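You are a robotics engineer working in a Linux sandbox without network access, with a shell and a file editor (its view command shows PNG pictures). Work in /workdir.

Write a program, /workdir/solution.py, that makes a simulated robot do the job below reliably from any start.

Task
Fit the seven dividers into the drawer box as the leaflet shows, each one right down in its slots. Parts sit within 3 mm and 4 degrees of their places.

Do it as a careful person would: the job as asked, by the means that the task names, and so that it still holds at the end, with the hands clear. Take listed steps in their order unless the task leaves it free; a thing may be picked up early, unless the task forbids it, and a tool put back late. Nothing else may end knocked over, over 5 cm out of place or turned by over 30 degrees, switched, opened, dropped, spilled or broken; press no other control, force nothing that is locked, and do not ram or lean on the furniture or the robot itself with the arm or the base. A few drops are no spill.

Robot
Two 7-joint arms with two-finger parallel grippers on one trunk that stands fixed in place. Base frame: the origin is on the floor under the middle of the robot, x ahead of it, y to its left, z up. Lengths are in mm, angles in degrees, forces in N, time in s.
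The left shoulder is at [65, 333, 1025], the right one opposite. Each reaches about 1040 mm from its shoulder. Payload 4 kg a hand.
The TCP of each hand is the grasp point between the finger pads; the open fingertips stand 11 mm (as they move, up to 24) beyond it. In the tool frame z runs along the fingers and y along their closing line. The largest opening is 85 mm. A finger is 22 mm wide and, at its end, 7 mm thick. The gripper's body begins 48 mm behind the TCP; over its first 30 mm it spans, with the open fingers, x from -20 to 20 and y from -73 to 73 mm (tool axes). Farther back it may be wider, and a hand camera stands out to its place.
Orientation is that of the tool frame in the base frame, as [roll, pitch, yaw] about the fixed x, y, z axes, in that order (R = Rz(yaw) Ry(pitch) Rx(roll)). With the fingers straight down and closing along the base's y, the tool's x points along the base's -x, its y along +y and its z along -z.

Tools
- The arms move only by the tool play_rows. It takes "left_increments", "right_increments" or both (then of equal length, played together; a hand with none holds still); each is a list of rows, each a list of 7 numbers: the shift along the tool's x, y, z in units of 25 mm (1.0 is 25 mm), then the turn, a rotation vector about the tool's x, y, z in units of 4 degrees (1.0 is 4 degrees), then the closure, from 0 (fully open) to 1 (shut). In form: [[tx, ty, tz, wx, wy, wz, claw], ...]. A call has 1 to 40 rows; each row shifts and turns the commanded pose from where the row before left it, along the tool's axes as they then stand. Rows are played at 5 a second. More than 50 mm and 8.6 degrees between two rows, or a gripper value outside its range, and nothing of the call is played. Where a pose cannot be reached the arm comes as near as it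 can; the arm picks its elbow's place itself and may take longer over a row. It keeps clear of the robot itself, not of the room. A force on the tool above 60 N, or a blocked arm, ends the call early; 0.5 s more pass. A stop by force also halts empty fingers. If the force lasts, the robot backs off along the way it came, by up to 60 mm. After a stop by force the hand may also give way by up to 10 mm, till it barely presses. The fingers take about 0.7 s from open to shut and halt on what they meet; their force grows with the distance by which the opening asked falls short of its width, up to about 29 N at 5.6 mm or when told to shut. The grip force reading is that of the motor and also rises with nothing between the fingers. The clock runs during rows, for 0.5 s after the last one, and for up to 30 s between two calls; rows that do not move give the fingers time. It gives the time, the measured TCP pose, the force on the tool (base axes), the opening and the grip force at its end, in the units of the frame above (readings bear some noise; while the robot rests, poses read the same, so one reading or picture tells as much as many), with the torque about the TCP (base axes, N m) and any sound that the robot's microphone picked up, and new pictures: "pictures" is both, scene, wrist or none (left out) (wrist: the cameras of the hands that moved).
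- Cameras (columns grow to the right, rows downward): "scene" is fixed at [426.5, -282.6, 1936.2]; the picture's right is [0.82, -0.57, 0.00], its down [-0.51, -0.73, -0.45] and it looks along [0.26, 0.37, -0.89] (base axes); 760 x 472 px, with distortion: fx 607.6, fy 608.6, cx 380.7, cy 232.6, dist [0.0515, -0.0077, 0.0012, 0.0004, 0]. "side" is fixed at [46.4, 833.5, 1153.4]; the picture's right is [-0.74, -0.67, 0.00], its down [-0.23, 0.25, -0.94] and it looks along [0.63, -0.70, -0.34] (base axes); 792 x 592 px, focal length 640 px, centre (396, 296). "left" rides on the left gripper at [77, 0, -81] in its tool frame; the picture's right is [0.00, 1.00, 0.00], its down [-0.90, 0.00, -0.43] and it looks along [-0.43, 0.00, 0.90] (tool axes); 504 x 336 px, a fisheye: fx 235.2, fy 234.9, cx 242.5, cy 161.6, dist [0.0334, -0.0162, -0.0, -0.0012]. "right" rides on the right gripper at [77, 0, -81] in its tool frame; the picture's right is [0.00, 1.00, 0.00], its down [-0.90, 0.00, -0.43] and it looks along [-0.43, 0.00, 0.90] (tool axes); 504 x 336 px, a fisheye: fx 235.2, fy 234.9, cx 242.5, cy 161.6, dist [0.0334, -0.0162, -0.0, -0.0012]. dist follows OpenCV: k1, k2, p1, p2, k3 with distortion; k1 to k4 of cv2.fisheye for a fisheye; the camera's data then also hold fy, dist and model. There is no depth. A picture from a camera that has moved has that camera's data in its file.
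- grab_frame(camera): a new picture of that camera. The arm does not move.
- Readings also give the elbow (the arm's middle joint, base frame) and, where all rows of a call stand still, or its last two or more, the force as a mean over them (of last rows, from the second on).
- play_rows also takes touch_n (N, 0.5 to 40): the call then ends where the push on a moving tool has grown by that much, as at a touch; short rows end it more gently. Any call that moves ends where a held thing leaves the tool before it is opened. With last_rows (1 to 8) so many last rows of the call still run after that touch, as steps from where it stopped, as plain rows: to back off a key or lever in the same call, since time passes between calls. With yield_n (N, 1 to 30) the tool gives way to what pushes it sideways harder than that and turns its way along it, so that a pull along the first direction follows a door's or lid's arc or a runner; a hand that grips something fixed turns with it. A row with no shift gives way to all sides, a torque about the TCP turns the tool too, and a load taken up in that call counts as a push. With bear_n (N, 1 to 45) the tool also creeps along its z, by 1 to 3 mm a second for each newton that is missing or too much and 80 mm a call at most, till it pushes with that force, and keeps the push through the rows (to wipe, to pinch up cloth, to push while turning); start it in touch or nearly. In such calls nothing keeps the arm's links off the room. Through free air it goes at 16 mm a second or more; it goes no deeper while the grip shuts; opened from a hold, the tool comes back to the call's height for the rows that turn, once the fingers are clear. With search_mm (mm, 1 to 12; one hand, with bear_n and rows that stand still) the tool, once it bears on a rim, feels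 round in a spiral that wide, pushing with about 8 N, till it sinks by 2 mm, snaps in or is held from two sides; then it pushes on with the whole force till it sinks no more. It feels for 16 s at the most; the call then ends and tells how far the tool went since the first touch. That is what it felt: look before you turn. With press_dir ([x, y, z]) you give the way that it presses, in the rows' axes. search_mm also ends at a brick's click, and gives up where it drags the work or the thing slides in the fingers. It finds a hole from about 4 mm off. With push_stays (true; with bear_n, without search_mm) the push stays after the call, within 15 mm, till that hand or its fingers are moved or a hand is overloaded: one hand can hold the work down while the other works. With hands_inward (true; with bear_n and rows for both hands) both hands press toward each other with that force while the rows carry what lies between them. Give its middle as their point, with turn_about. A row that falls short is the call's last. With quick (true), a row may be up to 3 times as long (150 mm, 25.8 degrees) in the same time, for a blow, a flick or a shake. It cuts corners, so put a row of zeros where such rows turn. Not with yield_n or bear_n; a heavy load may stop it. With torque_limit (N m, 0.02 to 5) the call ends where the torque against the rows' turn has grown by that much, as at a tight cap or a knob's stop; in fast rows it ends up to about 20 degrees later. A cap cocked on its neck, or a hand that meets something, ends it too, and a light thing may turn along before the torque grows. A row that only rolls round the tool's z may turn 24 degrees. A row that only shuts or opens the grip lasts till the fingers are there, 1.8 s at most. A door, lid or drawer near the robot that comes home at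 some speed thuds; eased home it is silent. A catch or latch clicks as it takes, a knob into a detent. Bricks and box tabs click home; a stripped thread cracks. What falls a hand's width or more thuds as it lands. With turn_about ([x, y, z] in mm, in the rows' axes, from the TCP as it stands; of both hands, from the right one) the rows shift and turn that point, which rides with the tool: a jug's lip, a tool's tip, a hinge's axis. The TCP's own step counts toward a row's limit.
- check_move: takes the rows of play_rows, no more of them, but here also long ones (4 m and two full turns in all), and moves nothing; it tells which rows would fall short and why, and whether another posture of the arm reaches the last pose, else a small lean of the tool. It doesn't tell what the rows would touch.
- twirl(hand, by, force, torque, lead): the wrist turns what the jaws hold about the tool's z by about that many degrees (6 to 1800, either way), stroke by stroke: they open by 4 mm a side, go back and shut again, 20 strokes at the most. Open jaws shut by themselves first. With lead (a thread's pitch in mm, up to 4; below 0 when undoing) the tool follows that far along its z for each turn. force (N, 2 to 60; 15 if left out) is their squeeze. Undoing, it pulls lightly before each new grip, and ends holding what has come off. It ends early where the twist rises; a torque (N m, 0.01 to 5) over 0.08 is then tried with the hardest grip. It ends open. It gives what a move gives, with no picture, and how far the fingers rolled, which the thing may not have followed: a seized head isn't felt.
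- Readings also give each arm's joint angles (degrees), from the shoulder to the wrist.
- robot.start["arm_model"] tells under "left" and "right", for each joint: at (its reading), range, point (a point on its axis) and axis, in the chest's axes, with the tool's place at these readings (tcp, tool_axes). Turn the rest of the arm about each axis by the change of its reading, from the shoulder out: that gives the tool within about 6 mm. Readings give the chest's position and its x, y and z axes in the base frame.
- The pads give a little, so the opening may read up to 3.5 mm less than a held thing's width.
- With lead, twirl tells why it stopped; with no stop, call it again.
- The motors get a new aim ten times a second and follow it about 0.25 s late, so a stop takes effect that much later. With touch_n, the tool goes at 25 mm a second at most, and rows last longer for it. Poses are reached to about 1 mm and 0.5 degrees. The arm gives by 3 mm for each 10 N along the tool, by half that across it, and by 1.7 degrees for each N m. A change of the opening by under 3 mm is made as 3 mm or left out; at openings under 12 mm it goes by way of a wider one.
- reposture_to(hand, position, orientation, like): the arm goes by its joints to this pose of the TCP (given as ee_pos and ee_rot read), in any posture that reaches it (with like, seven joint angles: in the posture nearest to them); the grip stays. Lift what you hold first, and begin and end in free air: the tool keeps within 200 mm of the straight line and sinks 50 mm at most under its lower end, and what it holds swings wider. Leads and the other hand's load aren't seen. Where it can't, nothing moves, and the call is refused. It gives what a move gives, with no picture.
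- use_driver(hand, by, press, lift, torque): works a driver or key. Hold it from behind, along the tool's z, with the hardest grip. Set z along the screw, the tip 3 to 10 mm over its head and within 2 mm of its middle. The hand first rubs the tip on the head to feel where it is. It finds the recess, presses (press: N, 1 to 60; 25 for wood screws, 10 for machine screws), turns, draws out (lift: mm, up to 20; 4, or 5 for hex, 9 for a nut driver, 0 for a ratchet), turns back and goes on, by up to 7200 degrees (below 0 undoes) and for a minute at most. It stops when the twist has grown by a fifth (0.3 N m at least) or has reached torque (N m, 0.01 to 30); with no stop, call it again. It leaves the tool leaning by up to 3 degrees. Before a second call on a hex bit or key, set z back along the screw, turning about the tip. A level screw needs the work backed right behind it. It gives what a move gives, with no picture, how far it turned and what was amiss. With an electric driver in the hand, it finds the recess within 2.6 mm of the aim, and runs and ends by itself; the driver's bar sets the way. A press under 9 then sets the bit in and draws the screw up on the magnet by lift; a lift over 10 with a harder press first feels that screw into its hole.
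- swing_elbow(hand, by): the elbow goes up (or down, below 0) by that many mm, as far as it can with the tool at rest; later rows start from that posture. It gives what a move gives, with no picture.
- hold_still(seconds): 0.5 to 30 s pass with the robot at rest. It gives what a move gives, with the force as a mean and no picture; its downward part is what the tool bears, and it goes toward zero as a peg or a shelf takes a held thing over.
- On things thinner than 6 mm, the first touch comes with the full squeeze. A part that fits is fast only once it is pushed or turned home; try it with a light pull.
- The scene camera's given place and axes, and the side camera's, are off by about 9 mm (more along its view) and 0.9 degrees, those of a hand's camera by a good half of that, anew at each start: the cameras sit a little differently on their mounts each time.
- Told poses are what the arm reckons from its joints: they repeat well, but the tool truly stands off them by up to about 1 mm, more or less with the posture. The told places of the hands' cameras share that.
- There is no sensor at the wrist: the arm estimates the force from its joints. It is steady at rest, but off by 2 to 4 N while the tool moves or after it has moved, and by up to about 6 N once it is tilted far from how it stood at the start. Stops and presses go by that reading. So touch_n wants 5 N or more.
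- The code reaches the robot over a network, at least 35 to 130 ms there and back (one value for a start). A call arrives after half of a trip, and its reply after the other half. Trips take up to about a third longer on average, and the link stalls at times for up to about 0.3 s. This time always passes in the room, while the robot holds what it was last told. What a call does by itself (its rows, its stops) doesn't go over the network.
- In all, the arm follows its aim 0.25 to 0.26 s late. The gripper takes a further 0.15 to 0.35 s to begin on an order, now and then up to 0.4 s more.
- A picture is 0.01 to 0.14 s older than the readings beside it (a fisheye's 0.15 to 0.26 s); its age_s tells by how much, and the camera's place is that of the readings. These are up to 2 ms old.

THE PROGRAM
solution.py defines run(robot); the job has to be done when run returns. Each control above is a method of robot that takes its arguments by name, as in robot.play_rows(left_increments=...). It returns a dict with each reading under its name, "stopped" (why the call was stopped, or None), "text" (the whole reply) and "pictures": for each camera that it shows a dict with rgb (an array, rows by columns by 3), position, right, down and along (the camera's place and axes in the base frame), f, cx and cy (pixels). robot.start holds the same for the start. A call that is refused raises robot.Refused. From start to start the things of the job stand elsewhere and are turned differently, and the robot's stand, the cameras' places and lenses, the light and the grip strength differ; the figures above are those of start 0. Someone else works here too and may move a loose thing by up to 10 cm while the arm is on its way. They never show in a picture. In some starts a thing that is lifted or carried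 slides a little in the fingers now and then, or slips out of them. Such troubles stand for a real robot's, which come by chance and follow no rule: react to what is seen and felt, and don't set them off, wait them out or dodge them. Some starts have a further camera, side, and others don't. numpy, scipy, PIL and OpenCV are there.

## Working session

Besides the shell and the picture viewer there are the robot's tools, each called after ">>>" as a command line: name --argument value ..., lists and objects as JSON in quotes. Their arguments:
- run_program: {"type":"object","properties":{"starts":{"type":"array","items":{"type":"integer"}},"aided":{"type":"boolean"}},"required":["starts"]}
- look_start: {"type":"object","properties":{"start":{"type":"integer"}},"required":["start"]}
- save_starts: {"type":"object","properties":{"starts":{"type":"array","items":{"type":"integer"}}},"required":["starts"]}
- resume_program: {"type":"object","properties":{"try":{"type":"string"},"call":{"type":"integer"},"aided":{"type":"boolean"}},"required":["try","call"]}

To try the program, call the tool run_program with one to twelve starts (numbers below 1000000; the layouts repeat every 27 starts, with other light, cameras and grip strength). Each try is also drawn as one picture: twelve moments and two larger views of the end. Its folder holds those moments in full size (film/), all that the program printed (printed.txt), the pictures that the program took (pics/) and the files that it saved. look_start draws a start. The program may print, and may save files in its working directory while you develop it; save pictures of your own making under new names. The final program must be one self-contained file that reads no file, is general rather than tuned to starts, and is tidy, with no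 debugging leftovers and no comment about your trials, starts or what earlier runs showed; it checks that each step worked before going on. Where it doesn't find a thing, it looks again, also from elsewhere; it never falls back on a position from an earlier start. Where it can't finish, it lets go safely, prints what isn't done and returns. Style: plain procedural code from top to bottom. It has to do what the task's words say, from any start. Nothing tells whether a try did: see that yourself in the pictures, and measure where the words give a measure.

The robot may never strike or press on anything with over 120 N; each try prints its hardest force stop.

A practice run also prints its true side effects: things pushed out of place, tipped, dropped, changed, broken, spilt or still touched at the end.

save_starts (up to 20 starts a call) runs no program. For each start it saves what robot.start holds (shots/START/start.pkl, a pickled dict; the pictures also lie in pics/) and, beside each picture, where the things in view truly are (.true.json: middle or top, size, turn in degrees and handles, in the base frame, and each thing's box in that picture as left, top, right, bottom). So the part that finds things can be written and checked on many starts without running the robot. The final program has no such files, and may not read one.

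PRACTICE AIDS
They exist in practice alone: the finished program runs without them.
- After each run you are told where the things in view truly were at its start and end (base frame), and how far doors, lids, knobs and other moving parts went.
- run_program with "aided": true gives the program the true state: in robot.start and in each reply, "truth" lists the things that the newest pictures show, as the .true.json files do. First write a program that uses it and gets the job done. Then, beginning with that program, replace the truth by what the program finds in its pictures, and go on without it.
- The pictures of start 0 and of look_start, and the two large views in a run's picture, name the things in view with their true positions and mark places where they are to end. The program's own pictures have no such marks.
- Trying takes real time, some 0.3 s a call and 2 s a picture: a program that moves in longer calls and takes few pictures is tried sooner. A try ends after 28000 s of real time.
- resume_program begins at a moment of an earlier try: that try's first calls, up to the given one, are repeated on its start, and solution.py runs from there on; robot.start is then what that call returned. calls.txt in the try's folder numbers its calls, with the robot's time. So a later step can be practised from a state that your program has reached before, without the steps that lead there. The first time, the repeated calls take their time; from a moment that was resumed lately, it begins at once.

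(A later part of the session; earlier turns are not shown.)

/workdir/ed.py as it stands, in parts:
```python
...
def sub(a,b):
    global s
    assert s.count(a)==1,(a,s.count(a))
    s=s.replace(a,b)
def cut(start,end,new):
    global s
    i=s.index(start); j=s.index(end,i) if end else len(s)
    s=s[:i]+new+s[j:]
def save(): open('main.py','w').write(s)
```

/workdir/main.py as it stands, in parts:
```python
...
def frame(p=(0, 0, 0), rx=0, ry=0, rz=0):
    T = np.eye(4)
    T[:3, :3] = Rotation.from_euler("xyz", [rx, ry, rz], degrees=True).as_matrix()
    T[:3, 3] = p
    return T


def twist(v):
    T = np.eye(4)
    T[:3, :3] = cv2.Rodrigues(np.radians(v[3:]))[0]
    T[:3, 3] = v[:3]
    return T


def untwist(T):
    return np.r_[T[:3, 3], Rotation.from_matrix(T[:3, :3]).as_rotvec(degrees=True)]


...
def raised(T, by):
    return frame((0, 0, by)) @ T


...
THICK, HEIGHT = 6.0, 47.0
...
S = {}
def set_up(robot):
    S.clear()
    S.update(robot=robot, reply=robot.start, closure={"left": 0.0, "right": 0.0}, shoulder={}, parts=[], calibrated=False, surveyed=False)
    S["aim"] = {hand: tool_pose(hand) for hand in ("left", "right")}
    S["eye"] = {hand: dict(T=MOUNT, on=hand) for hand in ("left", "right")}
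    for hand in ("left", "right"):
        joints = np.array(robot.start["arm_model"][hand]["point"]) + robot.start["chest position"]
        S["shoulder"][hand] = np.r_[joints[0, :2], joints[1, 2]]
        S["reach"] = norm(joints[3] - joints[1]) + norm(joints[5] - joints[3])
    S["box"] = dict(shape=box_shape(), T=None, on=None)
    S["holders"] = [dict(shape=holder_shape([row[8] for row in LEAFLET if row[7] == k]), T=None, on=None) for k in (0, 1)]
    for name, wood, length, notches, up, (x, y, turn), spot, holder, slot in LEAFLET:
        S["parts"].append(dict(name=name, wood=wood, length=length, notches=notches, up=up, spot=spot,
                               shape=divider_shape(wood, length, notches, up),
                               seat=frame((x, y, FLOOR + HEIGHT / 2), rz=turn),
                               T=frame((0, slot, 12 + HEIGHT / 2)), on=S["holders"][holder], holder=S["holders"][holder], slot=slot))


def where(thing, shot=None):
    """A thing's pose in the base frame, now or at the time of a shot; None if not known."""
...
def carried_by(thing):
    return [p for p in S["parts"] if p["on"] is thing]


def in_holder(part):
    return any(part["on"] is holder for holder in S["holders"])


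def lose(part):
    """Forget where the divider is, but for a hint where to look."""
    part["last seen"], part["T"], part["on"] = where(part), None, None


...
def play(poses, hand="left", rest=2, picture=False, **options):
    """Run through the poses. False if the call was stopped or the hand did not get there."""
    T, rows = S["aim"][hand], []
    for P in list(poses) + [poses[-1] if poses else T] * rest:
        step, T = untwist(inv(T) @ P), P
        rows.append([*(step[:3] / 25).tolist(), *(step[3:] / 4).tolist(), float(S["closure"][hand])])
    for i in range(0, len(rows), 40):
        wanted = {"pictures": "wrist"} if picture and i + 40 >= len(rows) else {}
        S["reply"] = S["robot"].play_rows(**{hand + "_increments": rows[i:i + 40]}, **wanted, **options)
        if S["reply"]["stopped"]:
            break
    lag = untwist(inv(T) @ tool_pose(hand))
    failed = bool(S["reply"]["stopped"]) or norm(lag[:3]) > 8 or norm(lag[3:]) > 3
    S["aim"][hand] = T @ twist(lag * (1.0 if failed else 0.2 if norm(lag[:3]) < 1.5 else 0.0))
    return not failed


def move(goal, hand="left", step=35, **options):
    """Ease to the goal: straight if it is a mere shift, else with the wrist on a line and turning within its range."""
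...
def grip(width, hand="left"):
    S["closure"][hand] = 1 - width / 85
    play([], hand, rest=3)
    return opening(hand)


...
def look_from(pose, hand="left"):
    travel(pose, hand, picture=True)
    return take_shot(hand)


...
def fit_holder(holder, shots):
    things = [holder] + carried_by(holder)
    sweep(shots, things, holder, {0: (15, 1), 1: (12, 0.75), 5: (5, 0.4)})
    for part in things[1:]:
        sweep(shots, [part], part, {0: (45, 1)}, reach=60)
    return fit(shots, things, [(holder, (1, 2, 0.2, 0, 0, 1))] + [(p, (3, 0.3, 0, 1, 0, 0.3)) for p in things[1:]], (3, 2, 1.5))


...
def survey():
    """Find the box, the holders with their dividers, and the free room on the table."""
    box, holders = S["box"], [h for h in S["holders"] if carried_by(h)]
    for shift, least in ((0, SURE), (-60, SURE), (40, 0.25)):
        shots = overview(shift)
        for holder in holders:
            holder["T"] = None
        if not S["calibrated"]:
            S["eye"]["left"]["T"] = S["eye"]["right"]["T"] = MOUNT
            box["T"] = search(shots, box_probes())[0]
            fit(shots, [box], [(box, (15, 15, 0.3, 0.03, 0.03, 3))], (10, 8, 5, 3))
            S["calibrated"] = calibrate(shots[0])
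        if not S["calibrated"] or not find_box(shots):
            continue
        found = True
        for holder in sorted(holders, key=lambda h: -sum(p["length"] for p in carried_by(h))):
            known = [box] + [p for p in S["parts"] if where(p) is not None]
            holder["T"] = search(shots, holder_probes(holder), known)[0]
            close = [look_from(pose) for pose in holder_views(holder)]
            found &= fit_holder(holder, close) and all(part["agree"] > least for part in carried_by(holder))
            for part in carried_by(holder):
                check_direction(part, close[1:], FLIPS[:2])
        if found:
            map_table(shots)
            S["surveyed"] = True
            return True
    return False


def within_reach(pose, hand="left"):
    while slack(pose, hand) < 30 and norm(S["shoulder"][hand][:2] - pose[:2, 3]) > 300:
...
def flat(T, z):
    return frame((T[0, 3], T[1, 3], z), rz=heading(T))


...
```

```bash
cd /workdir && sed -n 900,1450p main.py
```

```text
def flat(T, z):
    return frame((T[0, 3], T[1, 3], z), rz=heading(T))


def box_gap(pose):
    """How far the box's corners are from where this pose has them."""
    corners = [(x, y, 0) for x in (-162, 180) for y in (-130, 130)]
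    return norm(apply(S["box"]["T"], corners) - apply(pose, corners), axis=1).max()


def box_view(dx=0, dy=0):
    return within_reach(hand_pose(S["box"]["T"][:3, 3] + (dx - 10, dy, 175), 0, 25))


def bring_box(parts):
    """Slide and turn the box where the arm would otherwise be stretched too far."""
    for tries in range(8):
        now = sum(grasp_costs(part, S["box"]["T"]).min() for part in parts)
        if now < 1.5 * len(parts):
            break
        path = plan_box(parts)
        gain = now - sum(grasp_costs(part, path[-1]).min() for part in parts)
        if gain < 4 + 6 * tries + 25 * (len(parts) < len(LEAFLET)):
            break
        if not drag_box(path):
            return False
    return True


# ---------------------------------------------------------------- fitting a divider

def squared(T):
    """A pose in the hand as the flat pads leave it: midway between them and parallel to them."""
    axis = T[:3, np.abs(T[1, :3]).argmax()]
    T = twist(np.r_[0, 0, 0, np.degrees(np.cross(axis * np.sign(axis[1]), (0, 1, 0)))]) @ T
    T[1, 3] = 0
    return T


def holding(part):
    """Whether the divider is in a hand whose opening bears that out."""
    return isinstance(part["on"], str) and -3 < opening(part["on"]) - (THICK if abs(part["T"][1, 1]) > 0.7 else HEIGHT) < 2.5


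def take(part, pose, hand):
    """Shut the fingers on the divider, which is at this pose."""
    grip(0, hand)
    held = dict(T=squared(inv(tool_pose(hand)) @ pose), on=hand)
    if holding(held):
        part.update(held)
    return holding(held)


def droop(part):
    """How far the held divider seems to hang below where it was gripped, by the hand's own camera."""
    kept, shot = part["T"], take_shot()
    sweep([shot], [part], part, {2: (32, 1)}, doubt=0)
    fit([shot], [part], [(part, (1, 0.3, 3, 0, 0, 0.2))], (2, 1.5))
    shift, part["T"] = (inv(kept) @ part["T"])[2, 3], kept
    return -shift


def pick(part):
    """Take the divider out of its holder; if it slides in the fingers, set it down in its slot and grip again."""
    holder, costs = part["on"], grasp_costs(part, S["box"]["T"])
    if costs.min() > 500:
        return False
    grasp = grasps(part)[costs.argmin()][0]
    S["closure"]["left"] = 1 - 26 / 85
    for _ in range(2):
        before = where(part)
        if not fit_holder(holder, [look_from(raised(before @ grasp, 65))]):
            return False
        if norm(where(part)[:3, 3] - before[:3, 3]) < 4:
            break
    stand, part["home"] = flat(where(part), where(part)[2, 3]), flat(part["T"], 12 + HEIGHT / 2)
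    for tries in range(3 if part["agree"] > 0.45 else 0):
        if not move(stand @ grasp, step=8, touch_n=10) or not take(part, stand, "left"):
            break
        gripped = droop(part)
        move(raised(stand @ grasp, CARRY - (stand @ grasp)[2, 3]), step=15, picture=True)
        if not holding(part):
            break
        if tries == 2 or droop(part) - gripped < 12:
            return True
        move(stand @ grasp, step=8, touch_n=8)
        play([tool_pose()], rest=0)
        grip(14)
    lose(part)
    grip(26)
    return False


def can_put_back(part, hold):
    goal = part["holder"]["T"] @ part["home"] @ hold
    return goal[2, 2] < -0.6 and goal[2, 3] > TABLE + 50 and min(slack(goal), slack(raised(goal, 100))) > 8


def put_back(part):
    """Stand the held divider in its holder again. False if that can't be done with this hold."""
    holder, hold = part["holder"], inv(part["T"])
    if part["on"] != "left" or not can_put_back(part, hold):
        return False
    if not fit_holder(holder, [look_from(raised(holder["T"] @ part["home"] @ hold, 100))]) or not holding(part):
        return False
    move(raised(holder["T"] @ part["home"] @ hold, -3), step=8, touch_n=8)
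    release(part, holder, part["home"])
    return True


def lay_down(part):
    """Let go of the held divider on the most open spot of the table that the hand reaches."""
    hand, body, choices = part["on"], apply(part["T"], part["shape"]["points"][::10]), []
    room = np.minimum(np.minimum(free_room(), room_round([S["box"]])), S["edge"])
    for x, y, yaw, tilt in product(range(540, 900, 20), range(-380, 800, 30), range(-90, 91, 30), range(-45, 46, 15)):
        pose = hand_pose((x, y, 0), yaw, tilt)
        points = apply(pose, body)
        pose = raised(pose, TABLE - points[:, 2].min())
        if slack(pose, hand) > 20:
            choices.append((np.ptp(points[:, 2]) - min(look_up(room, points).min(), 80), pose))
    pose = min(choices, key=lambda c: c[0])[1]
    travel(raised(pose, 110), hand)
    move(pose, hand, step=8, touch_n=8)
    lose(part)
    grip(opening(hand) + 20, hand)
    move(raised(S["aim"][hand], 110), hand, step=12)


def hand_over_seat(part, height, aside=(0, 0)):
    return S["box"]["T"] @ part["seat"] @ frame((*aside, height)) @ inv(part["T"])


def watch(place):
    """Aim the right hand's camera at the face of a divider with this pose."""
    choices = []
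    for yaw in range(30, 91, 5):
        pose = hand_pose(place[:3, 3], yaw, 66) @ frame((-10, 0, -200))
        askew = abs((yaw - heading(place)) % 180 - 90)
        choices.append((strain(slack(pose, "right")) + max(askew, 30) + abs(yaw - 60) / 5, pose))
    S["closure"]["right"] = 0.0
    travel(min(choices, key=lambda c: c[0])[1], "right")


def two_views():
    """Pictures from above and from the side, with the box fitted to both; None if the box is not where it was."""
    above, side = take_shot("left"), take_shot("right")
    side["hands"] = above["hands"]
    if not fit_box([above]):
        return None
    side["eye"] = dict(side["eye"])
    fit([side], [S["box"]], [(side["eye"], (1, 1, 1, 0.15, 0.15, 0.15))], (4, 3, 2))
    return [above, side]


def sight(part):
    """Measure the box and how the divider sits in the fingers."""
    shots = two_views()
    if not shots:
        return False
    kept = part["T"]
    free = [(S["box"], (1, 1, 0.3, 0.03, 0.03, 0.3)), (shots[1]["eye"], (0.7, 0.7, 0.7, 0.1, 0.1, 0.1)), (part, (2, 0.3, 2, 0.2, 1, 0.2))]
    for along, down, lean in ((12, 14, 6), (22, 34, 15)):
        sweep(shots, [part], part, {0: (along, 1), 2: (down, 1), 4: (lean, 130 / part["length"])}, reach=60)
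        sweep(shots, [part], part, {0: (4, 0.75), 2: (4, 0.75), 4: (3, 100 / part["length"])})
        fit(shots, [S["box"], part], free, (2, 1.5, 1.5))
        if part["agree"] > SURE:
            return "last seen" not in part or check_direction(part, shots[1:], FLIPS)
        part["T"] = kept
    return False


def lower_corners(part):
    return [(s * part["length"] / 2, 0, -HEIGHT / 2) for s in (-1, 1)]


def heights(part):
    """How high the divider's two ends are over the floor of the box."""
    return apply(inv(S["box"]["T"]) @ where(part), lower_corners(part))[:, 2] - FLOOR


def settle(goal, part):
    """Nudge the hand till the divider's ends are over their aim; the joints stick a little."""
    ends = apply(part["T"], lower_corners(part))
    for _ in range(6):
        if norm((apply(tool_pose(), ends) - apply(goal, ends))[:, :2], axis=1).max() < 0.7:
            return
        play([S["aim"]["left"] @ twist(0.7 * untwist(inv(tool_pose()) @ goal))])


def insert(part):
    """Lower the held divider into its slots, right down to the floor."""
    depth, high = RIM - FLOOR, CARRY - TABLE - RIM + 5
    if not travel(hand_over_seat(part, high)):
        return False
    watch(S["box"]["T"] @ part["seat"] @ frame((0, 0, 55)))
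    aside = np.zeros(2)
    for tries, guess in enumerate(((0, 0), (0, 0), (1.2, 0), (-1.2, 0), (0, 1.3), (0, -1.3))):
        if not holding(part) or hand_over_seat(part, 0)[:3, 2] @ tool_pose()[:3, 2] < 0.9:
            return False
        if sight(part):
            # An end that caught on the wall has stayed high: aim away from it.
            lean = np.diff(heights(part))[0]
            aside = np.subtract(aside, (0.8 * np.sign(lean), 0)) if tries and abs(lean) > 2.5 else guess
            if slack(hand_over_seat(part, 0)) < 5 or not move(hand_over_seat(part, depth + 20, aside), step=10, rest=0, touch_n=10):
                return False
            move(hand_over_seat(part, depth + 3, aside), step=5, touch_n=10)
            settle(hand_over_seat(part, depth + 3, aside), part)
            if move(raised(S["aim"]["left"], -15), step=4, touch_n=9) and sight(part) and heights(part).max() < depth - 6:
                move(raised(S["aim"]["left"], -heights(part).mean() - 4), step=5, touch_n=12)
                if heights(part).max() < 15 or not holding(part):
                    return True
            move(raised(tool_pose(), depth + 25 - heights(part).min()), step=8)
        else:
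            move(raised(tool_pose(), 15), step=8)
    return False


def release(part, carrier, place):
    part["on"], part["T"] = carrier, place
    play([tool_pose()], rest=0)
    grip(20)
    move(raised(S["aim"]["left"], CARRY - S["aim"]["left"][2, 3]), step=12)


def seated(part):
    """Look whether the divider is right down in its slots; press it down where it is not."""
    grasp = inv(where(part)) @ raised(S["aim"]["left"], where(part)[2, 3] + HEIGHT / 2 - S["aim"]["left"][2, 3])
    for _ in range(3):
        shots, part["T"] = two_views(), part["seat"]
        if not shots:
            return False
        sweep(shots, [part], part, {2: (34, 0.75), 4: (8, 100 / part["length"])}, reach=60)
        fit(shots, [part], [(part, (0.3, 0.5, 2, 0.5, 1, 0.3))], (2, 1.5, 1.5))
        if part["agree"] < SURE or heights(part).max() < 2.5:
            break
        if move(where(part) @ grasp, step=8, touch_n=10) and abs(grip(0) - THICK) < 2.5:
            move(S["box"]["T"] @ part["seat"] @ frame((0, 0, -7)) @ grasp, step=4, touch_n=25)
        release(part, S["box"], part["T"])
    return part["agree"] > SURE and heights(part).max() < 2.5


def inspect():
    """The dividers that are not seen in their places, in two pictures from above."""
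    shots = [look_from(box_view(dx, dy)) for dx, dy in ((30, 60), (-30, -60))]
    find_box(shots)
    parts = carried_by(S["box"])
    fit(shots, parts, [(p, (0.5, 0.5, 2, 0.5, 0.2, 0.3)) for p in parts], (3, 2, 1.5))
    return [p for p in S["parts"] if p["on"] is not S["box"] or p["agree"] < SURE or heights(p).mean() > 3]


# ---------------------------------------------------------------- finding a divider that has fallen

def clues(shot, part):
    """Per pixel: the depth of the known things, what speaks for the divider's face, and the edges that nothing known explains."""
    picture = shot["picture"]
    v, u = np.indices(picture["rgb"].shape[:2])
    uv, angle = np.c_[u.ravel(), v.ravel()], np.linspace(0, 1.3, 200)
    spread = (pixels(picture, np.c_[np.sin(angle), 0 * angle, np.cos(angle)])[:, 0] - picture["cx"]) / picture["f"]
    out = (uv - [picture["cx"], picture["cy"]]) / [picture["f"], picture["fy"]]
    angle = np.interp(norm(out, axis=1), spread, angle)
    depth, known = cast(np.c_[unit(out) * np.sin(angle)[:, None], np.cos(angle)], scenery(shot))
    depth = np.where(in_picture(picture, uv), np.minimum(depth, 1000), 0).reshape(u.shape)
    known = np.nan_to_num(known).reshape(u.shape + (3,))
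    creases = np.ptp([ndimage.maximum_filter(known, (5, 5, 1)), ndimage.minimum_filter(known, (5, 5, 1))], axis=0).max(2) > 0.05
    creases |= ndimage.maximum_filter(depth, 5) - ndimage.minimum_filter(depth, 5) > 25
    image = cv2.GaussianBlur(stress_hue(np.log(shot["light"] + 0.02) / 1.6), (0, 0), 1.0)
    dx, dy = (cv2.Sobel(image, -1, *d) for d in ((1, 0), (0, 1)))
    edges = cv2.Canny((100 * dx).astype(np.int16), (100 * dy).astype(np.int16), 30, 60, L2gradient=True) > 0
    slant = np.sum((dx + 1j * dy) ** 2, 2)
    own = np.abs(known[:, :, None] - WOODS[part["wood"]]).max(3).min(2) < 0.01
    wood, like = colours(shot)[..., 0], colours(shot)[..., MATERIALS.index(part["wood"])]
    if part["wood"] == "light":
        like = np.where(known[..., 0] - known[..., 2] > 0.35, ramp(tones(shot)[..., 2], 0.36, 0.52), like)
    face = like * ~own - 0.4 * (1 - like) - 0.6 * (1 - wood) - 3 * (edges & creases)
    return depth, face, edges * ~creases * slant / (np.abs(slant) + 0.1)


def plate_scores(poses, part, shots, maps, blur):
    """How well a plate of the divider's size, at each of these poses, explains the clues."""
    h, w = part["length"] / 2, HEIGHT / 2
    s, t = (np.arange(8) - 3.5) / 4, np.array([-0.5, 0.5])
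    points = np.array([(x * h, 0, z * w) for z in (-1, 1, -0.4, 0.4) for x in s] + [(x * h, 0, z * w) for x in (-1, 1) for z in t])
    total = np.zeros(len(poses))
    for shot, (depth, face, edges) in zip(shots, maps):
        face = ndimage.gaussian_filter(face, max(blur, 2))
        edges = ndimage.gaussian_filter(edges, blur) * 2.5 * blur
        edges /= np.maximum(np.abs(edges), 1)
        for i in range(0, len(poses), 10000):
            T = inv(where(shot["eye"], shot)) @ poses[i:i + 10000]
            facing = np.sum(T[:, :3, 1] * unit(T[:, :3, 3]), 1)
            q = points @ T[:, :3, :3].transpose(0, 2, 1) + (T[:, :3, 3] - 3 * np.sign(facing)[:, None] * T[:, :3, 1])[:, None]
            uv = pixels(shot["picture"], q.reshape(-1, 3)).reshape(len(T), -1, 2)
            u, v = np.moveaxis(np.clip(uv + 0.5, 0, np.array(depth.shape[::-1]) - 1).astype(int), -1, 0)
            shown, z = norm(q, axis=2) < depth[v, u] + blur + 1, uv[..., 0] + 1j * uv[..., 1]
            along = np.gradient(z[:, :16].reshape(-1, 2, 8), axis=2).reshape(-1, 16)
            across = np.repeat(z[:, 33::2] - z[:, 32::2], 2, axis=1)
            way, rim = np.c_[along, across], np.r_[0:16, 32:36]
            match = -np.real(edges[v[:, rim], u[:, rim]] * np.conj(way) ** 2) / (np.abs(way) + 1e-9) - 0.3 * np.abs(way)
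            width = np.abs(np.imag((z[:, 8:16] - z[:, :8]) * np.conj(along[:, :8]))) + 6 * np.abs(along[:, :8])
            total[i:i + 10000] += np.sum(match * shown[:, rim], 1) + np.sum((face[v, u] * shown)[:, 16:32] * np.tile(width, 2), 1) / 40
    return total


def poses_of(values):
    poses = np.tile(np.eye(4), (len(values), 1, 1))
    poses[:, :3, :3], poses[:, :3, 3] = Rotation.from_euler("xyz", values[:, 3:], degrees=True).as_matrix(), values[:, :3]
    return poses


def hunt(part, shots, likely):
    """Search all ways the divider may lie near the likely pose: many random tries, of which the best climb on."""
    rng, maps, n = np.random.default_rng(0), [clues(shot, part) for shot in shots], 150000
    wide = np.where(rng.random((n, 2)) < 0.3, 8, 1) * rng.normal(size=(n, 2))
    values = np.c_[likely[:2, 3] + rng.normal(size=(n, 2)) * 55, TABLE + rng.uniform(0, 90, n),
                   rng.uniform(-90, 90, n), wide * [4, 6] + [0, heading(likely)]]
    lever = np.array([1, 1, 1, 2.5, 115 / part["length"], 115 / part["length"]])
    for blur, keep, rounds in ((7, 3000, 12), (4, 800, 20), (2.5, 200, 30), (1.3, 30, 40), (1.3, 5, 0)):
        scores = plate_scores(poses_of(values), part, shots, maps, blur)
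        order = np.argsort(-scores)[:3000]
        for k in range(min(keep, 30)):
            alike = np.abs((values[order] - values[order[min(k, len(order) - 1)]]) / lever).max(1) < 8
            order = order[~alike | (np.arange(len(order)) <= k)]
        values, scores = values[order[:keep]], scores[order[:keep]]
        for _ in range(rounds):
            tried = values + 1.5 * blur * lever * rng.normal(size=values.shape) * (rng.random(values.shape) < 0.4)
            new = plate_scores(poses_of(tried), part, shots, maps, blur)
            values[new > scores], scores = tried[new > scores], np.maximum(new, scores)
    found = []
    for pose, flip in product([*poses_of(values), S["box"]["T"] @ part["seat"]], FLIPS):
        part["T"] = pose @ flip
        if norm(untwist(inv(likely) @ part["T"])[3:]) < 145:
            sweep(shots, [part], part, {0: (12, 1.5), 1: (8, 1), 2: (3, 1), 3: (18, 3)}, doubt=0)
            fit(shots, [part], [(part, (3, 2, 2, 4, 2, 2))], (3, 2, 1.5))
            found.append((part["agree"] ** 4 * plate_scores(part["T"][None], part, shots, maps, 1.3)[0], part["agree"], part["T"]))
    score, part["agree"], part["T"] = max(found, key=lambda f: f[0])
    return score > 40 and part["agree"] > 0.75 and -5 < apply(part["T"], part["shape"]["points"])[:, 2].min() - TABLE < 85


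def locate(part):
    """Look for the lost divider from all round: where it was last seen, on its way there, and farther out."""
    last, home = part["last seen"], part["holder"]["T"][:3, 3]
    places = [last[:3, 3], (last[:3, 3] + home) / 2, home] + [last[:3, 3] + d for d in ((-90, 0, 0), (90, 0, 0), (0, 130, 0), (0, -130, 0))]
    S["closure"]["left"] = 0.0
    for place in places:
        for _ in range(2):
            views = [hand_pose(apply(frame((*place[:2], TABLE), rz=yaw), (-back, 0, 175)), yaw, tilt)
                     for yaw, back, tilt in ((-75, 115, 35), (0, 115, 35), (0, 10, 10), (75, 115, 35))]
            part["T"], shots = None, [look_from(within_reach(view)) for view in views]
            fit(shots, [S["box"]] + S["holders"], [(t, (2, 2, 0.1, 0, 0, 1)) for t in [S["box"]] + S["holders"]])
            sure = hunt(part, shots, frame((*(place - last[:3, 3])[:2], 0)) @ last)
            if sure and norm(part["T"][:2, 3] - place[:2]) < 40:
                part["last seen"] = part["T"]
                return True
            place = part["T"][:3, 3]
    part["T"] = None
    return False


# ---------------------------------------------------------------- getting a fallen divider back into the left hand

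def holds(part):
    """All ways to take the divider by its faces or its edges: (pose in its frame, width, how awkward it is)."""
    h, ways = part["length"] / 2, []
    for s, yaw, tilt in product((1, -1), (0, 180), range(-45, 46, 15)):
        for side, out, half, width in ((frame(rx=90 - 90 * s), HEIGHT / 2, h, THICK), (frame(ry=90 * s), h, HEIGHT / 2, THICK),
                                       (frame(rx=90 * s), THICK / 2, h, HEIGHT)):
            depths = ((28, 0), (17, 2)) if width == THICK else ((12, 1), (4.7, 3 + abs(tilt) / 10))
            for x, (depth, weak) in product(np.linspace(12 - half, half - 12, int(half / 9) + 1), depths):
                tip = (x, 0, out - depth + 11 * abs(np.sin(np.radians(tilt))))
                pose = side @ hand_pose(tip, yaw, tilt) @ frame((0, 0, -fingertips(width)))
                notched = any(abs(apply(side, tip)[0] - n) < 12 for n in part["notches"])
                ways.append((pose, width, weak + notched + abs(tilt) / 30 + abs(apply(side, tip)[0]) / 40))
    return ways


def fitting_holds(part):
    """The holds with which the left hand can fit the divider, deep ones and shallow ones."""
    return [(grasp @ frame((0, 0, -back)), THICK, cost + back / 5)
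            for (grasp, _), cost in zip(grasps(part), grasp_costs(part, S["box"]["T"])) for back in (0, 11) if cost < 500]


def held_right(part):
    return part["on"] == "left" and any(np.abs(untwist(part["T"] @ hold)).max() < 8 for hold, _, _ in fitting_holds(part))


def gap(points, things):
    """Distance from the points to the nearest of the things, given as (shape, pose); below 0 inside."""
    least = np.inf
    for form, T in things:
        q = apply(inv(T), points)[:, None]
        least = min(least, np.maximum(form["limits"][..., 0] - q, q - form["limits"][..., 1]).max(2).min(initial=np.inf))
    return least


def tight(room, wanted):
    return max(wanted - room, 0) ** 2 / wanted + 100 * (room < wanted / 2 - 3)


def twisted(turns, hand):
    """How awkward these attitudes are for a hand that reaches in between the arms."""
    ahead, upright = turns[:, :, 2] @ (0.46, -0.65 * SIDE[hand], -0.6), turns[:, :, 0] @ (0.866, 0, 0.5)
    return 15 * (1 - ahead) ** 2 + (1 - upright) ** 2 + 100 * ((ahead < 0.55) | (upright < -0.45))


def passes(part, giver, held, width, ways):
    """Ways for the other hand to take over, best first: (cost, its hold, the divider's pose low between the arms)."""
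    turns, choices = Rotation.random(20000, random_state=0).as_matrix(), []
    effort = twisted(turns @ held[:3, :3], giver) + np.abs(turns[:, 2, 0]) * part["length"] / 150
    turns, effort, giving, taking = turns[effort < 100], effort[effort < 100], hand_shape(width + 16), hand_shape(24)
    for hold, across, awkward in ways:
        cost = effort + twisted(turns @ hold[:3, :3], OTHER[giver])
        if across == THICK and cost.min() < 100:
            a, b, place = apply(held, giving["points"]), apply(hold, taking["points"]), np.eye(4)
            place[:3, :3] = turns[cost.argmin()]
            low = apply(place, np.vstack([a, b, part["shape"]["points"]]))[:, 2].min()
            place[:3, 3] = np.r_[(690, -40) - apply(place, (held[:3, 3] + hold[:3, 3]) / 2)[:2], TABLE + 125 - low]
            room = min(gap(a, [(taking, hold)]), gap(b, [(giving, held)]))
            choices.append((awkward + cost.min() + tight(room, 16), hold, place))
    return sorted([c for c in choices if c[0] < 100], key=lambda c: c[0])


def onward(part, hand, hold, width):
    """What it will cost to get from this hold of the right hand to one that will do to fit the divider."""
    return 0 if hand == "left" else min([c[0] for c in passes(part, hand, hold, width, fitting_holds(part))] + [20])


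def pick_up(part):
    """Take the fallen divider with the hand and hold that fit best, and lift it clear. False if no hold fits."""
    table = shape([((0, 2000), (-2000, 2000), (0, TABLE), BLIND)], 1000)
    things = [(table, np.eye(4))] + [(t["shape"], where(t)) for t in [S["box"]] + S["holders"] + S["parts"] if t is not part]
    body, choices = apply(part["T"], part["shape"]["points"]), []
    lift = TABLE + 100 - body[:, 2].min()
    standing = [way for way in holds(part) if can_put_back(part, way[0])]
    for hand, ways, extra in (("left", fitting_holds(part), 0), ("left", standing, 4), ("right", holds(part), 8), ("left", holds(part), 20)):
        for hold, width, awkward in ways:
            pose = part["T"] @ hold
            room = min(slack(pose, hand), slack(raised(pose, lift), hand))
            if pose[2, 2] < -0.45 and room > 12:
                points = apply(pose, np.vstack([hand_shape(width)["points"], hand_shape(width + 12)["points"]]))
                points = points[points[:, 2] < TABLE + 130]
                cost = extra + awkward + strain(room) / 3 + tight(gap(points, things), 4) + 10 * (look_up(S["clutter"], points).min() < -20)
                choices.append((cost, hand, hold, width))
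    choices = sorted([c for c in choices if c[0] < 100], key=lambda c: c[0])[:60]
    if not choices:
        return False
    _, hand, hold, width = min(choices, key=lambda c: c[0] + onward(part, *c[1:]))
    ways = [np.array([x, y, 1]) for x, y in product((0, -0.7, 0.7), repeat=2)]
    way = max(ways, key=lambda d: sum(min(gap(body + s * d, things), 0) for s in (8, 16, 24, 32)) - 2 * norm(d))
    park(OTHER[hand])
    pose, S["closure"][hand] = part["T"] @ hold, 1 - (width + 12) / 85
    if travel(pose @ frame((0, 0, -45)), hand):
        move(pose, hand, step=5, touch_n=9)
    if norm(tool_pose(hand)[:3, 3] - pose[:3, 3]) < 4 and take(part, part["T"], hand):
        move(frame(32 * way) @ S["aim"][hand], hand, step=6, rest=0, touch_n=15)
        move(raised(S["aim"][hand], max(lift - 32, 0)), hand, step=15, rest=0)
    else:
        grip(width + 12, hand)
        move(S["aim"][hand] @ frame((0, 0, -45)), hand, step=10)
    return True


def hand_over(part):
    """Pass the divider to the other hand, if possible so that the left one gets it the right way."""
    giver, held = part["on"], inv(part["T"])
    taker, width, back = OTHER[giver], THICK if opening(giver) < 25 else HEIGHT, frame((0, 0, -180))
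    choices = passes(part, giver, held, width, fitting_holds(part)) if taker == "left" else []
    choices += sorted(passes(part, giver, held, width, holds(part))[:150], key=lambda c: c[0] + onward(part, taker, c[1], THICK))
    for _, hold, place in choices[:3]:
        park(taker)
        if holding(part) and reposture(place @ held, giver) and reposture(place @ hold @ back, taker):
            grip(30, taker)
            move(where(part) @ hold @ frame((0, 0, -60)), taker, rest=0)
            if holding(part) and move(where(part) @ hold, taker, step=8, touch_n=12):
                take(part, where(part), taker)
            empty = OTHER[part["on"]]
            grip(opening(empty) + 16, empty)
            move(S["aim"][empty] @ back, empty, step=15, rest=0)
            park(empty)
            return


def retrieve(part):
    """Find the fallen divider and get it into the left hand, unless it has fallen into its place. False if there is no way."""
    if not (find_box([look_from(box_view())]) or survey()) or not locate(part):
        return False
    off = apply(inv(S["box"]["T"] @ part["seat"]) @ part["T"], lower_corners(part)) - lower_corners(part)
    if norm(off, axis=1).max() < 3:
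        part["on"], part["T"] = S["box"], part["seat"]
    elif not pick_up(part):
        # The fingers have no room: slide the box away, unless the divider lies in it.
        path = plan_box([part])
        if look_up(room_round([S["box"]]), part["T"][:3, 3]) < -20 or len(path) < 2:
            return False
        drag_box(path)
    for _ in range(4):
        if holding(part) and not held_right(part) and not put_back(part):
            hand_over(part)
    return True


# ---------------------------------------------------------------- the job

def fit_divider(part, waiting):
    """Try till the divider is seen right down in its slots. False if that fails."""
    for _ in range(7):
        park("right")
        if not S["surveyed"] and not survey():
            return False
        if in_holder(part):
            S["surveyed"] = bring_box(waiting) and (pick(part) or not in_holder(part))
        elif not retrieve(part):
            return False
        elif part["on"] is S["box"]:
            return True
        if holding(part) and held_right(part) and insert(part):
            release(part, S["box"], part["seat"])
            if seated(part):
                return True
            lose(part)
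        elif holding(part):
            park(OTHER[part["on"]])
            S["surveyed"] = False
            if not put_back(part) and holding(part):
                lay_down(part)
        if isinstance(part["on"], str):
            lose(part)
    return False


def run(robot):
    set_up(robot)
    park("right")
    reposture(hand_pose((600, 300, TABLE + 320), 0, 20), "left")
    for k, part in enumerate(S["parts"]):
        if not fit_divider(part, S["parts"][k:]):
            break
    park("right")
    missing = inspect() if carried_by(S["box"]) else S["parts"]
    park("left")
    print("Not done: " + ", ".join(p["name"] for p in missing) if missing else "All seven dividers are down in their slots.")
```

```bash
cd /workdir && cp main.py v/main_021.py && cat ed.py x_move.py build.sh && cat lg2.py | head -60
```

```text
s=open('main.py').read()
def sub(a,b):
    global s
    assert s.count(a)==1,(a,s.count(a))
    s=s.replace(a,b)
def cut(start,end,new):
    global s
    i=s.index(start); j=s.index(end,i) if end else len(s)
    s=s[:i]+new+s[j:]
def save(): open('main.py','w').write(s)
_PLAN = {}
def _plan():
    if not _PLAN:
        st = S["robot"].start; rng = np.random.default_rng(int(abs(st["left_ee_pos"][0] * 10 + st["right_ee_pos"][1] * 1000)) + 7)
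        kinds = rng.permutation(["pick", "insert", "after_holder", "after_sight", "seated", "box_at_pick"])[:2]
        for kind, n in zip(kinds, rng.permutation(7)[:2]): _PLAN[(str(kind), int(n))] = (rng.uniform(0, 360), rng.uniform(30, 100), rng.uniform(-15, 15))
        _PLAN["done"] = True; _log("PLAN", list(_PLAN))
    return _PLAN
def _shove(kind, part, thing):
    key = (kind, [p["name"] for p in S["parts"]].index(part["name"]))
    if key in _plan():
        a, d, t = _PLAN.pop(key)
        thing["T"] = frame((0.6 * d * np.cos(np.radians(a)), d * np.sin(np.radians(a)), 0)) @ thing["T"] @ frame(rz=t); _log("INJECTED shove", key, _xy(thing["T"]))
_CUR = [None]
_pick1, _insert1, _seated1, _sight1, _flat1 = pick, insert, seated, sight, fit_holder
def pick(part):
    _CUR[0] = part; _shove("pick", part, part["holder"]); _shove("box_at_pick", part, S["box"]); r = _pick1(part); _CUR[0] = None; return r
def insert(part): _shove("insert", part, S["box"]); return _insert1(part)
def seated(part): _shove("seated", part, S["box"]); return _seated1(part)
def sight(part):
    r = _sight1(part); _shove("after_sight", part, S["box"]); return r
def fit_holder(holder, shots):
    r = _flat1(holder, shots)
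    if _CUR[0] is not None: _shove("after_holder", _CUR[0], holder)
    return r
#!/bin/bash
# build.sh [extra.py]
cd /workdir
{ cat main.py; sed -e '/#WRAPS/r devwrap.py' -e "/#EXTRA/r ${1:-/dev/null}" devtail.py; } > solution.py
python3 -m py_compile solution.py
import re,sys,glob
for d in sorted(glob.glob('runs/%s_start%s'%(sys.argv[1],sys.argv[2] if len(sys.argv)>2 else '*'))):
    out=[]; c=0; tries=[]
    for l in open(d+'/log.txt'):
        l=re.sub(r'(light|dark|first|second|bridge) (\w+ )?divider ','',l.strip()); b=l.split('| ',1)[-1]; n=l.split('|')[0]
        if b.startswith('settle'): c+=1
        elif b.startswith('insert'):
            if c or 'True' in b: tries.append(c if 'True' in b else -c)
            c=0
        elif b.startswith('INJECTED'): out.append('\n  %s INJ'%n+(b[14:] if 'shove' in b else ''))
        elif b.startswith('STOP') and 'injected' not in b and 'row 0' not in b: out.append(('\n  %s SLIP'%n if 'left the tool' in b else '%s:touch'%n if 'as much as was asked' in b else n+':'+b[:90]))
        elif b.startswith('hunt'): out.append('hunt%s%s'%('' if 'True' in b else '-NO',[round(float(x)) for x in re.findall(r'-?\d+\.\d*',b)[1:]]))
        elif b.startswith('pick_up'): out.append('up:'+(re.sub(r' width.*','',b[8:]).replace('True on ','')))
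        elif b.startswith('hand_over'): out.append('pass:'+re.search(r'on (\w+)',b).group(1))
        elif b.startswith('drag_box'): out.append('drag'+str([round(float(x)) for x in re.findall(r'-?\d+\.\d*',b)])+('' if 'True' in b else '-NO'))
        elif b.startswith('put_back') and 'True' in b or b.startswith(('lay_down','REFUSED','SOUND')): out.append(n+':'+b[:110])
        elif 'False' in b and b.startswith(('survey','seated','sight','reposture','locate','retrieve','check_dir','take','find_box','pick ')): out.append(n+':'+b[:60])
        elif b.startswith('survey'): out.append('survey')
    print(d[9:],tries,' '.join(out).replace(', ',','))
```

```bash
cd /workdir && cat > e1.py <<'EOF'
from ed import *
sub('''                               T=frame((0, slot, 12 + HEIGHT / 2)), on=S["holders"][holder], holder=S["holders"][holder], slot=slot))''',
'''                               holder=S["holders"][holder], slot=slot, home=frame((0, slot, 12 + HEIGHT / 2)),
                               on=S["holders"][holder], T=frame((0, slot, 12 + HEIGHT / 2)), missed=False))''')
sub('''    for P in list(poses) + [poses[-1] if poses else T] * rest:
        step, T = untwist(inv(T) @ P), P
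        rows.append([*(step[:3] / 25).tolist(), *(step[3:] / 4).tolist(), float(S["closure"][hand])])
''','''    for goal in list(poses) + [poses[-1] if poses else T] * rest:
        whole = untwist(inv(T) @ goal)
        count = 1 + int(max(norm(whole[:3]) / 49, norm(whole[3:]) / 8.5))
        for P in [T @ twist(whole * (k + 1) / count) for k in range(count)]:
            step, T = untwist(inv(T) @ P), P
            rows.append([*(step[:3] / 25).tolist(), *(step[3:] / 4).tolist(), float(S["closure"][hand])])
''')
sub('''    """Find the box, the holders with their dividers, and the free room on the table."""
    box, holders = S["box"], [h for h in S["holders"] if carried_by(h)]
''','''    """Find the box, the holders with their dividers, and the free room on the table. False if some are not found."""
    box, holders = S["box"], [h for h in S["holders"] if carried_by(h)]
    before = [(thing, thing["T"]) for thing in S["holders"] + S["parts"]]
''')
sub('''            S["surveyed"] = True
            return True
    return False
''','''            S["surveyed"] = True
            return True
    for thing, pose in before:
        thing["T"] = pose
    return False
''')
cut('''    S["closure"]["left"] = 1 - 26 / 85
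    for _ in range(2):''','''        if not move(stand @ grasp, step=8, touch_n=10) or not take''','''    S["closure"]["left"], known = 1 - 26 / 85, holder["T"]
    for _ in range(2):
        before = where(part)
        seen = fit_holder(holder, [look_from(raised(before @ grasp, 65))]) and part["agree"] > 0.45
        if not seen or norm(where(part)[:3, 3] - before[:3, 3]) < 4:
            break
    # A holder that has been moved may fit its model one slot off.
    seen = seen and (part["missed"] or norm(holder["T"][:3, 3] - known[:3, 3]) < 5)
    stand, part["home"] = flat(where(part), where(part)[2, 3]), flat(part["T"], 12 + HEIGHT / 2)
    for tries in range(3 if seen else 0):
''')
sub('''        grip(14)
    lose(part)
    grip(26)
''','''        grip(14)
    if part["missed"] or not in_holder(part):
        lose(part)
    part["missed"] = True
    grip(26)
''')
sub('''        if not S["surveyed"] and not survey():
            return False
''','''        if not S["surveyed"] and not survey() and "clutter" not in S:
            return False
''')
save()
EOF
python3 e1.py && sed -n '/^def pick(part)/,/^def can_put_back/p' main.py && cat devwrap.py devtail.py
```

```text
def pick(part):
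    """Take the divider out of its holder; if it slides in the fingers, set it down in its slot and grip again."""
    holder, costs = part["on"], grasp_costs(part, S["box"]["T"])
    if costs.min() > 500:
        return False
    grasp = grasps(part)[costs.argmin()][0]
    S["closure"]["left"], known = 1 - 26 / 85, holder["T"]
    for _ in range(2):
        before = where(part)
        seen = fit_holder(holder, [look_from(raised(before @ grasp, 65))]) and part["agree"] > 0.45
        if not seen or norm(where(part)[:3, 3] - before[:3, 3]) < 4:
            break
    # A holder that has been moved may fit its model one slot off.
    seen = seen and (part["missed"] or norm(holder["T"][:3, 3] - known[:3, 3]) < 5)
    stand, part["home"] = flat(where(part), where(part)[2, 3]), flat(part["T"], 12 + HEIGHT / 2)
    for tries in range(3 if seen else 0):
        if not move(stand @ grasp, step=8, touch_n=10) or not take(part, stand, "left"):
            break
        gripped = droop(part)
        move(raised(stand @ grasp, CARRY - (stand @ grasp)[2, 3]), step=15, picture=True)
        if not holding(part):
            break
        if tries == 2 or droop(part) - gripped < 12:
            return True
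        move(stand @ grasp, step=8, touch_n=8)
        play([tool_pose()], rest=0)
        grip(14)
    if part["missed"] or not in_holder(part):
        lose(part)
    part["missed"] = True
    grip(26)
    return False


def can_put_back(part, hold):
def seat_error(part): return untwist(inv(S["box"]["T"] @ part["seat"]) @ where(part))
_wrap("search", lambda r, *a, **k: (_xy(r[0]), round(float(r[1]), 2)))
_wrap("check_direction"); _wrap("lay_down")
_wrap("plan_box", lambda r, *a: (len(r), _xy(r[0]), _xy(r[-1])))
_wrap("drag_box", lambda r, *a: (r, _xy(S["box"]["T"])))
_wrap("map_table", lambda r, *a: cv2.imwrite("map%d.png" % _N[0], np.dstack([np.clip(S["edge"], 0, 255), np.clip(free_room() * 4, 0, 255), 255 * (free_room() <= 0)]).astype(np.uint8)[::-1, ::-1]))
_wrap("pick", lambda r, p: "%s %s %s" % (r, attitude(tool_pose()), np.round(S["reply"]["left_joint angles"])))
_wrap("sight", lambda r, p: "%s %.2f %s" % (r, p.get("agree", 0), seat_error(p)))
_wrap("settle", lambda r, g, p: seat_error(p))
_wrap("insert"); _wrap("survey")
_wrap("inspect", lambda r: " ".join("%.1f/%.2f" % (heights(p).mean(), p["agree"]) for p in carried_by(S["box"])))
_wrap("seated", lambda r, p: "%s %.2f %s" % (r, p.get("agree", 0), heights(p)))
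_wrap("hunt", lambda r, p, *a: "%s %.2f %s %s" % (r, p["agree"], p["T"][:3, 3], Rotation.from_matrix(p["T"][:3, :3]).as_euler("xyz", degrees=True)))
def _held(r, p): return "%s on %s width %.1f/%.1f J %s %s" % (r, p["on"] if not isinstance(p["on"], dict) else "thing", opening(), opening("right"), np.round(S["reply"]["left_joint angles"]), np.round(S["reply"]["right_joint angles"]))
_wrap("pick_up", _held); _wrap("hand_over", _held); _wrap("retrieve"); _wrap("locate")
_wrap("take", lambda r, p, T, h: "%s %s %.1f %s %s" % (r, h, opening(h), (inv(T) @ tool_pose(h))[:3, 3], S["reply"][h + "_contact_force"]))
_wrap("reposture", lambda r, g, h: "%s %s %s %s" % (r, h, g[:3, 3].round(), np.round(S["reply"][h + "_joint angles"])))
_wrap("droop", lambda r, p: "%.1f %.2f" % (r, p["agree"])); _wrap("put_back"); _wrap("find_box")


# ---- dev hooks
import time as _time, pickle as _pickle, traceback as _tb
np.set_printoptions(precision=1, suppress=True, linewidth=220)
_LOG = open("log.txt", "w"); _N = [0, 0]
def _log(*a):
    print("%d|%.0f|" % (_N[0], S["reply"]["t"]), *a, file=_LOG, flush=True)
def _nm(t):
    return t.get("name", "box" if t is S["box"] else "holder")[:11] if "shape" in t else "eye"
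def _overlay(shot, targets):
    s = 2; im = cv2.resize(shot["picture"]["rgb"][..., ::-1], None, fx=s, fy=s, interpolation=cv2.INTER_CUBIC)
    scene = scenery(shot)
    for t in targets:
        P, uv, n, step = outline(shot, t, scene)
        if not len(P): continue
        at, w = find_edges(shot, uv, n, step, 1.5)
        for p, ww, rr in zip(uv, w, norm(at - uv, axis=1)):
            c = (255, 0, 0) if ww == 0 else (0, 200, 0) if rr < .45 else (0, 255, 255) if rr < .9 else (0, 0, 255)
            cv2.circle(im, tuple(int(round(x * 16)) for x in (p + .5) * s - .5), 18, c, -1, cv2.LINE_AA, 4)
    return im
_fit = fit
def fit(shots, targets, free, reaches=(5, 3, 2, 1.5)):
    before = [t["T"] for t, _ in free]
    r = _fit(shots, targets, free, reaches)
    if reaches[-1] <= 2:
        _N[1] += 1
        cv2.imwrite("fit%03d.jpg" % _N[1], np.hstack([_overlay(s, targets) for s in shots[-2:]]), [1, 88])
        _log("  fit#%d" % _N[1], " ".join("%s %.2f" % (_nm(t), t["agree"]) for t in targets), "|", " ".join("%s" % untwist(inv(b) @ t["T"]) for b, (t, _) in zip(before, free)))
    return r
def _wrap(name, show=lambda r, *a, **k: r):
    f = globals()[name]
    def g(*a, **k):
        r = f(*a, **k)
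        _log(name, a[0]["name"] if a and isinstance(a[0], dict) and "name" in a[0] else "", show(r, *a, **k))
        return r
    globals()[name] = g
def _xy(T): return np.array([T[0, 3], T[1, 3], heading(T)])
#WRAPS
_REC = open("replies.pkl", "wb")
def _keep(name, k, r):
    r = dict(r)
    r["pictures"] = {}
    _pickle.dump((name, k, r), _REC); _REC.flush()
import sys as _sys
_SH = open("shots.pkl", "wb"); _take = take_shot
def take_shot(camera="left"):
    shot = _take(camera); f = _sys._getframe(1); stack = []; part = None
    while f and len(stack) < 8:
        if f.f_code.co_name != "g": stack.append(f.f_code.co_name)
        if part is None and isinstance(f.f_locals.get("part"), dict): part = f.f_locals["part"]["name"]
        f = f.f_back
    things = [S["box"]] + S["holders"] + S["parts"] + [S["eye"]["left"], S["eye"]["right"]]
    idx = lambda on: on if on is None or isinstance(on, str) else [i for i, t in enumerate(things) if t is on][0]
    _pickle.dump(dict(call=_N[0], stack=stack, part=part, camera=camera, state=[(t["T"], idx(t["on"])) for t in things],
                      reply={k: v for k, v in S["reply"].items() if k != "pictures"},
                      picture=dict(shot["picture"], rgb=cv2.imencode(".png", shot["picture"]["rgb"])[1])), _SH); _SH.flush()
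    return shot
_FAULT = {"rows": None, "hand": "left"}
def _inject(k):
    hand = _FAULT["hand"]; rows = k.get(hand + "_increments")
    if _FAULT["rows"] is None or not rows or not any(p["on"] == hand for p in S["parts"]) or rows[0][6] < 0.99: return None
    n = _FAULT["rows"]
    if n >= len(rows):
        _FAULT["rows"] -= len(rows); return None
    k[hand + "_increments"] = (rows[:n] + [r[:6] + [0.8] for r in (rows[n:] + [[0] * 7] * 4)[:4]])[:40]
    for r in k[hand + "_increments"][n + 1:n + 4]: r[1] += _FAULT.get("push", 0) / 25
    k.pop("touch_n", None); _FAULT["rows"] = None
    return hand
#EXTRA
_run = run
def run(robot):
    class Spy:
        Refused = robot.Refused; start = robot.start
        def __getattr__(self, name):
            def call(**k):
                cut = _inject(k) if name == "play_rows" else None
                try: r = getattr(robot, name)(**k)
                except robot.Refused as e: _log("REFUSED", name, str(e)[:200]); raise
                _N[0] += 1; _keep(name, k, r)
                if cut:
                    _log("INJECTED drop", r[cut + "_ee_pos"])
                    r = robot.play_rows(**{cut + "_increments": [[0, 0, 0, 0, 0, 0, 1.0]] * 4}); _N[0] += 1; _keep(name, k, r)
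                    r = dict(r, stopped="stopped in row 0: injected")
                if r.get("stopped"): _log("STOP", r["stopped"].split(";")[0][11:], *[(r.get(h + "_ee_pos"), r.get(h + "_contact_force")) for h in ("left", "right") if h + "_increments" in k or k.get("hand") == h])
                snd = [l for l in r.get("text", "").split("\n") if "sound" in l or "heard" in l]
                if snd: _log("SOUND", snd)
                if "truth" in r and r.get("pictures"):
                    for t in [t for t in r["truth"] if "yaw" in t and "tilt" in t]:
                        key = (t["name"], tuple(t["centre"]), t["yaw"], t["tilt"])
                        if key not in _SEEN:
                            _SEEN.add(key); _log("   truth", key[0], *["%d" % v for v in (*key[1], key[2], key[3])])
                return r
            return call
    _SEEN = set(); _keep("start", {}, robot.start)
    try: _run(Spy())
    finally: _log("end cpu %.0f" % _time.process_time())
```

```bash
cd /workdir && cat > e2.py <<'EOF'
from ed import *
sub('''        for holder in holders:
            holder["T"] = None
''','''        for holder in holders:
            holder["T"] = None
            for part in carried_by(holder):
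                part["T"] = in_slot(part["slot"])
''')
sub('''                               holder=S["holders"][holder], slot=slot, home=frame((0, slot, 12 + HEIGHT / 2)),
                               on=S["holders"][holder], T=frame((0, slot, 12 + HEIGHT / 2)), missed=False))
''','''                               holder=S["holders"][holder], slot=slot, home=in_slot(slot),
                               on=S["holders"][holder], T=in_slot(slot), missed=False))


def in_slot(slot):
    return frame((0, slot, 12 + HEIGHT / 2))
''')
save()
EOF
python3 e2.py && ./build.sh x_move.py && echo ok
```

```text
ok
```

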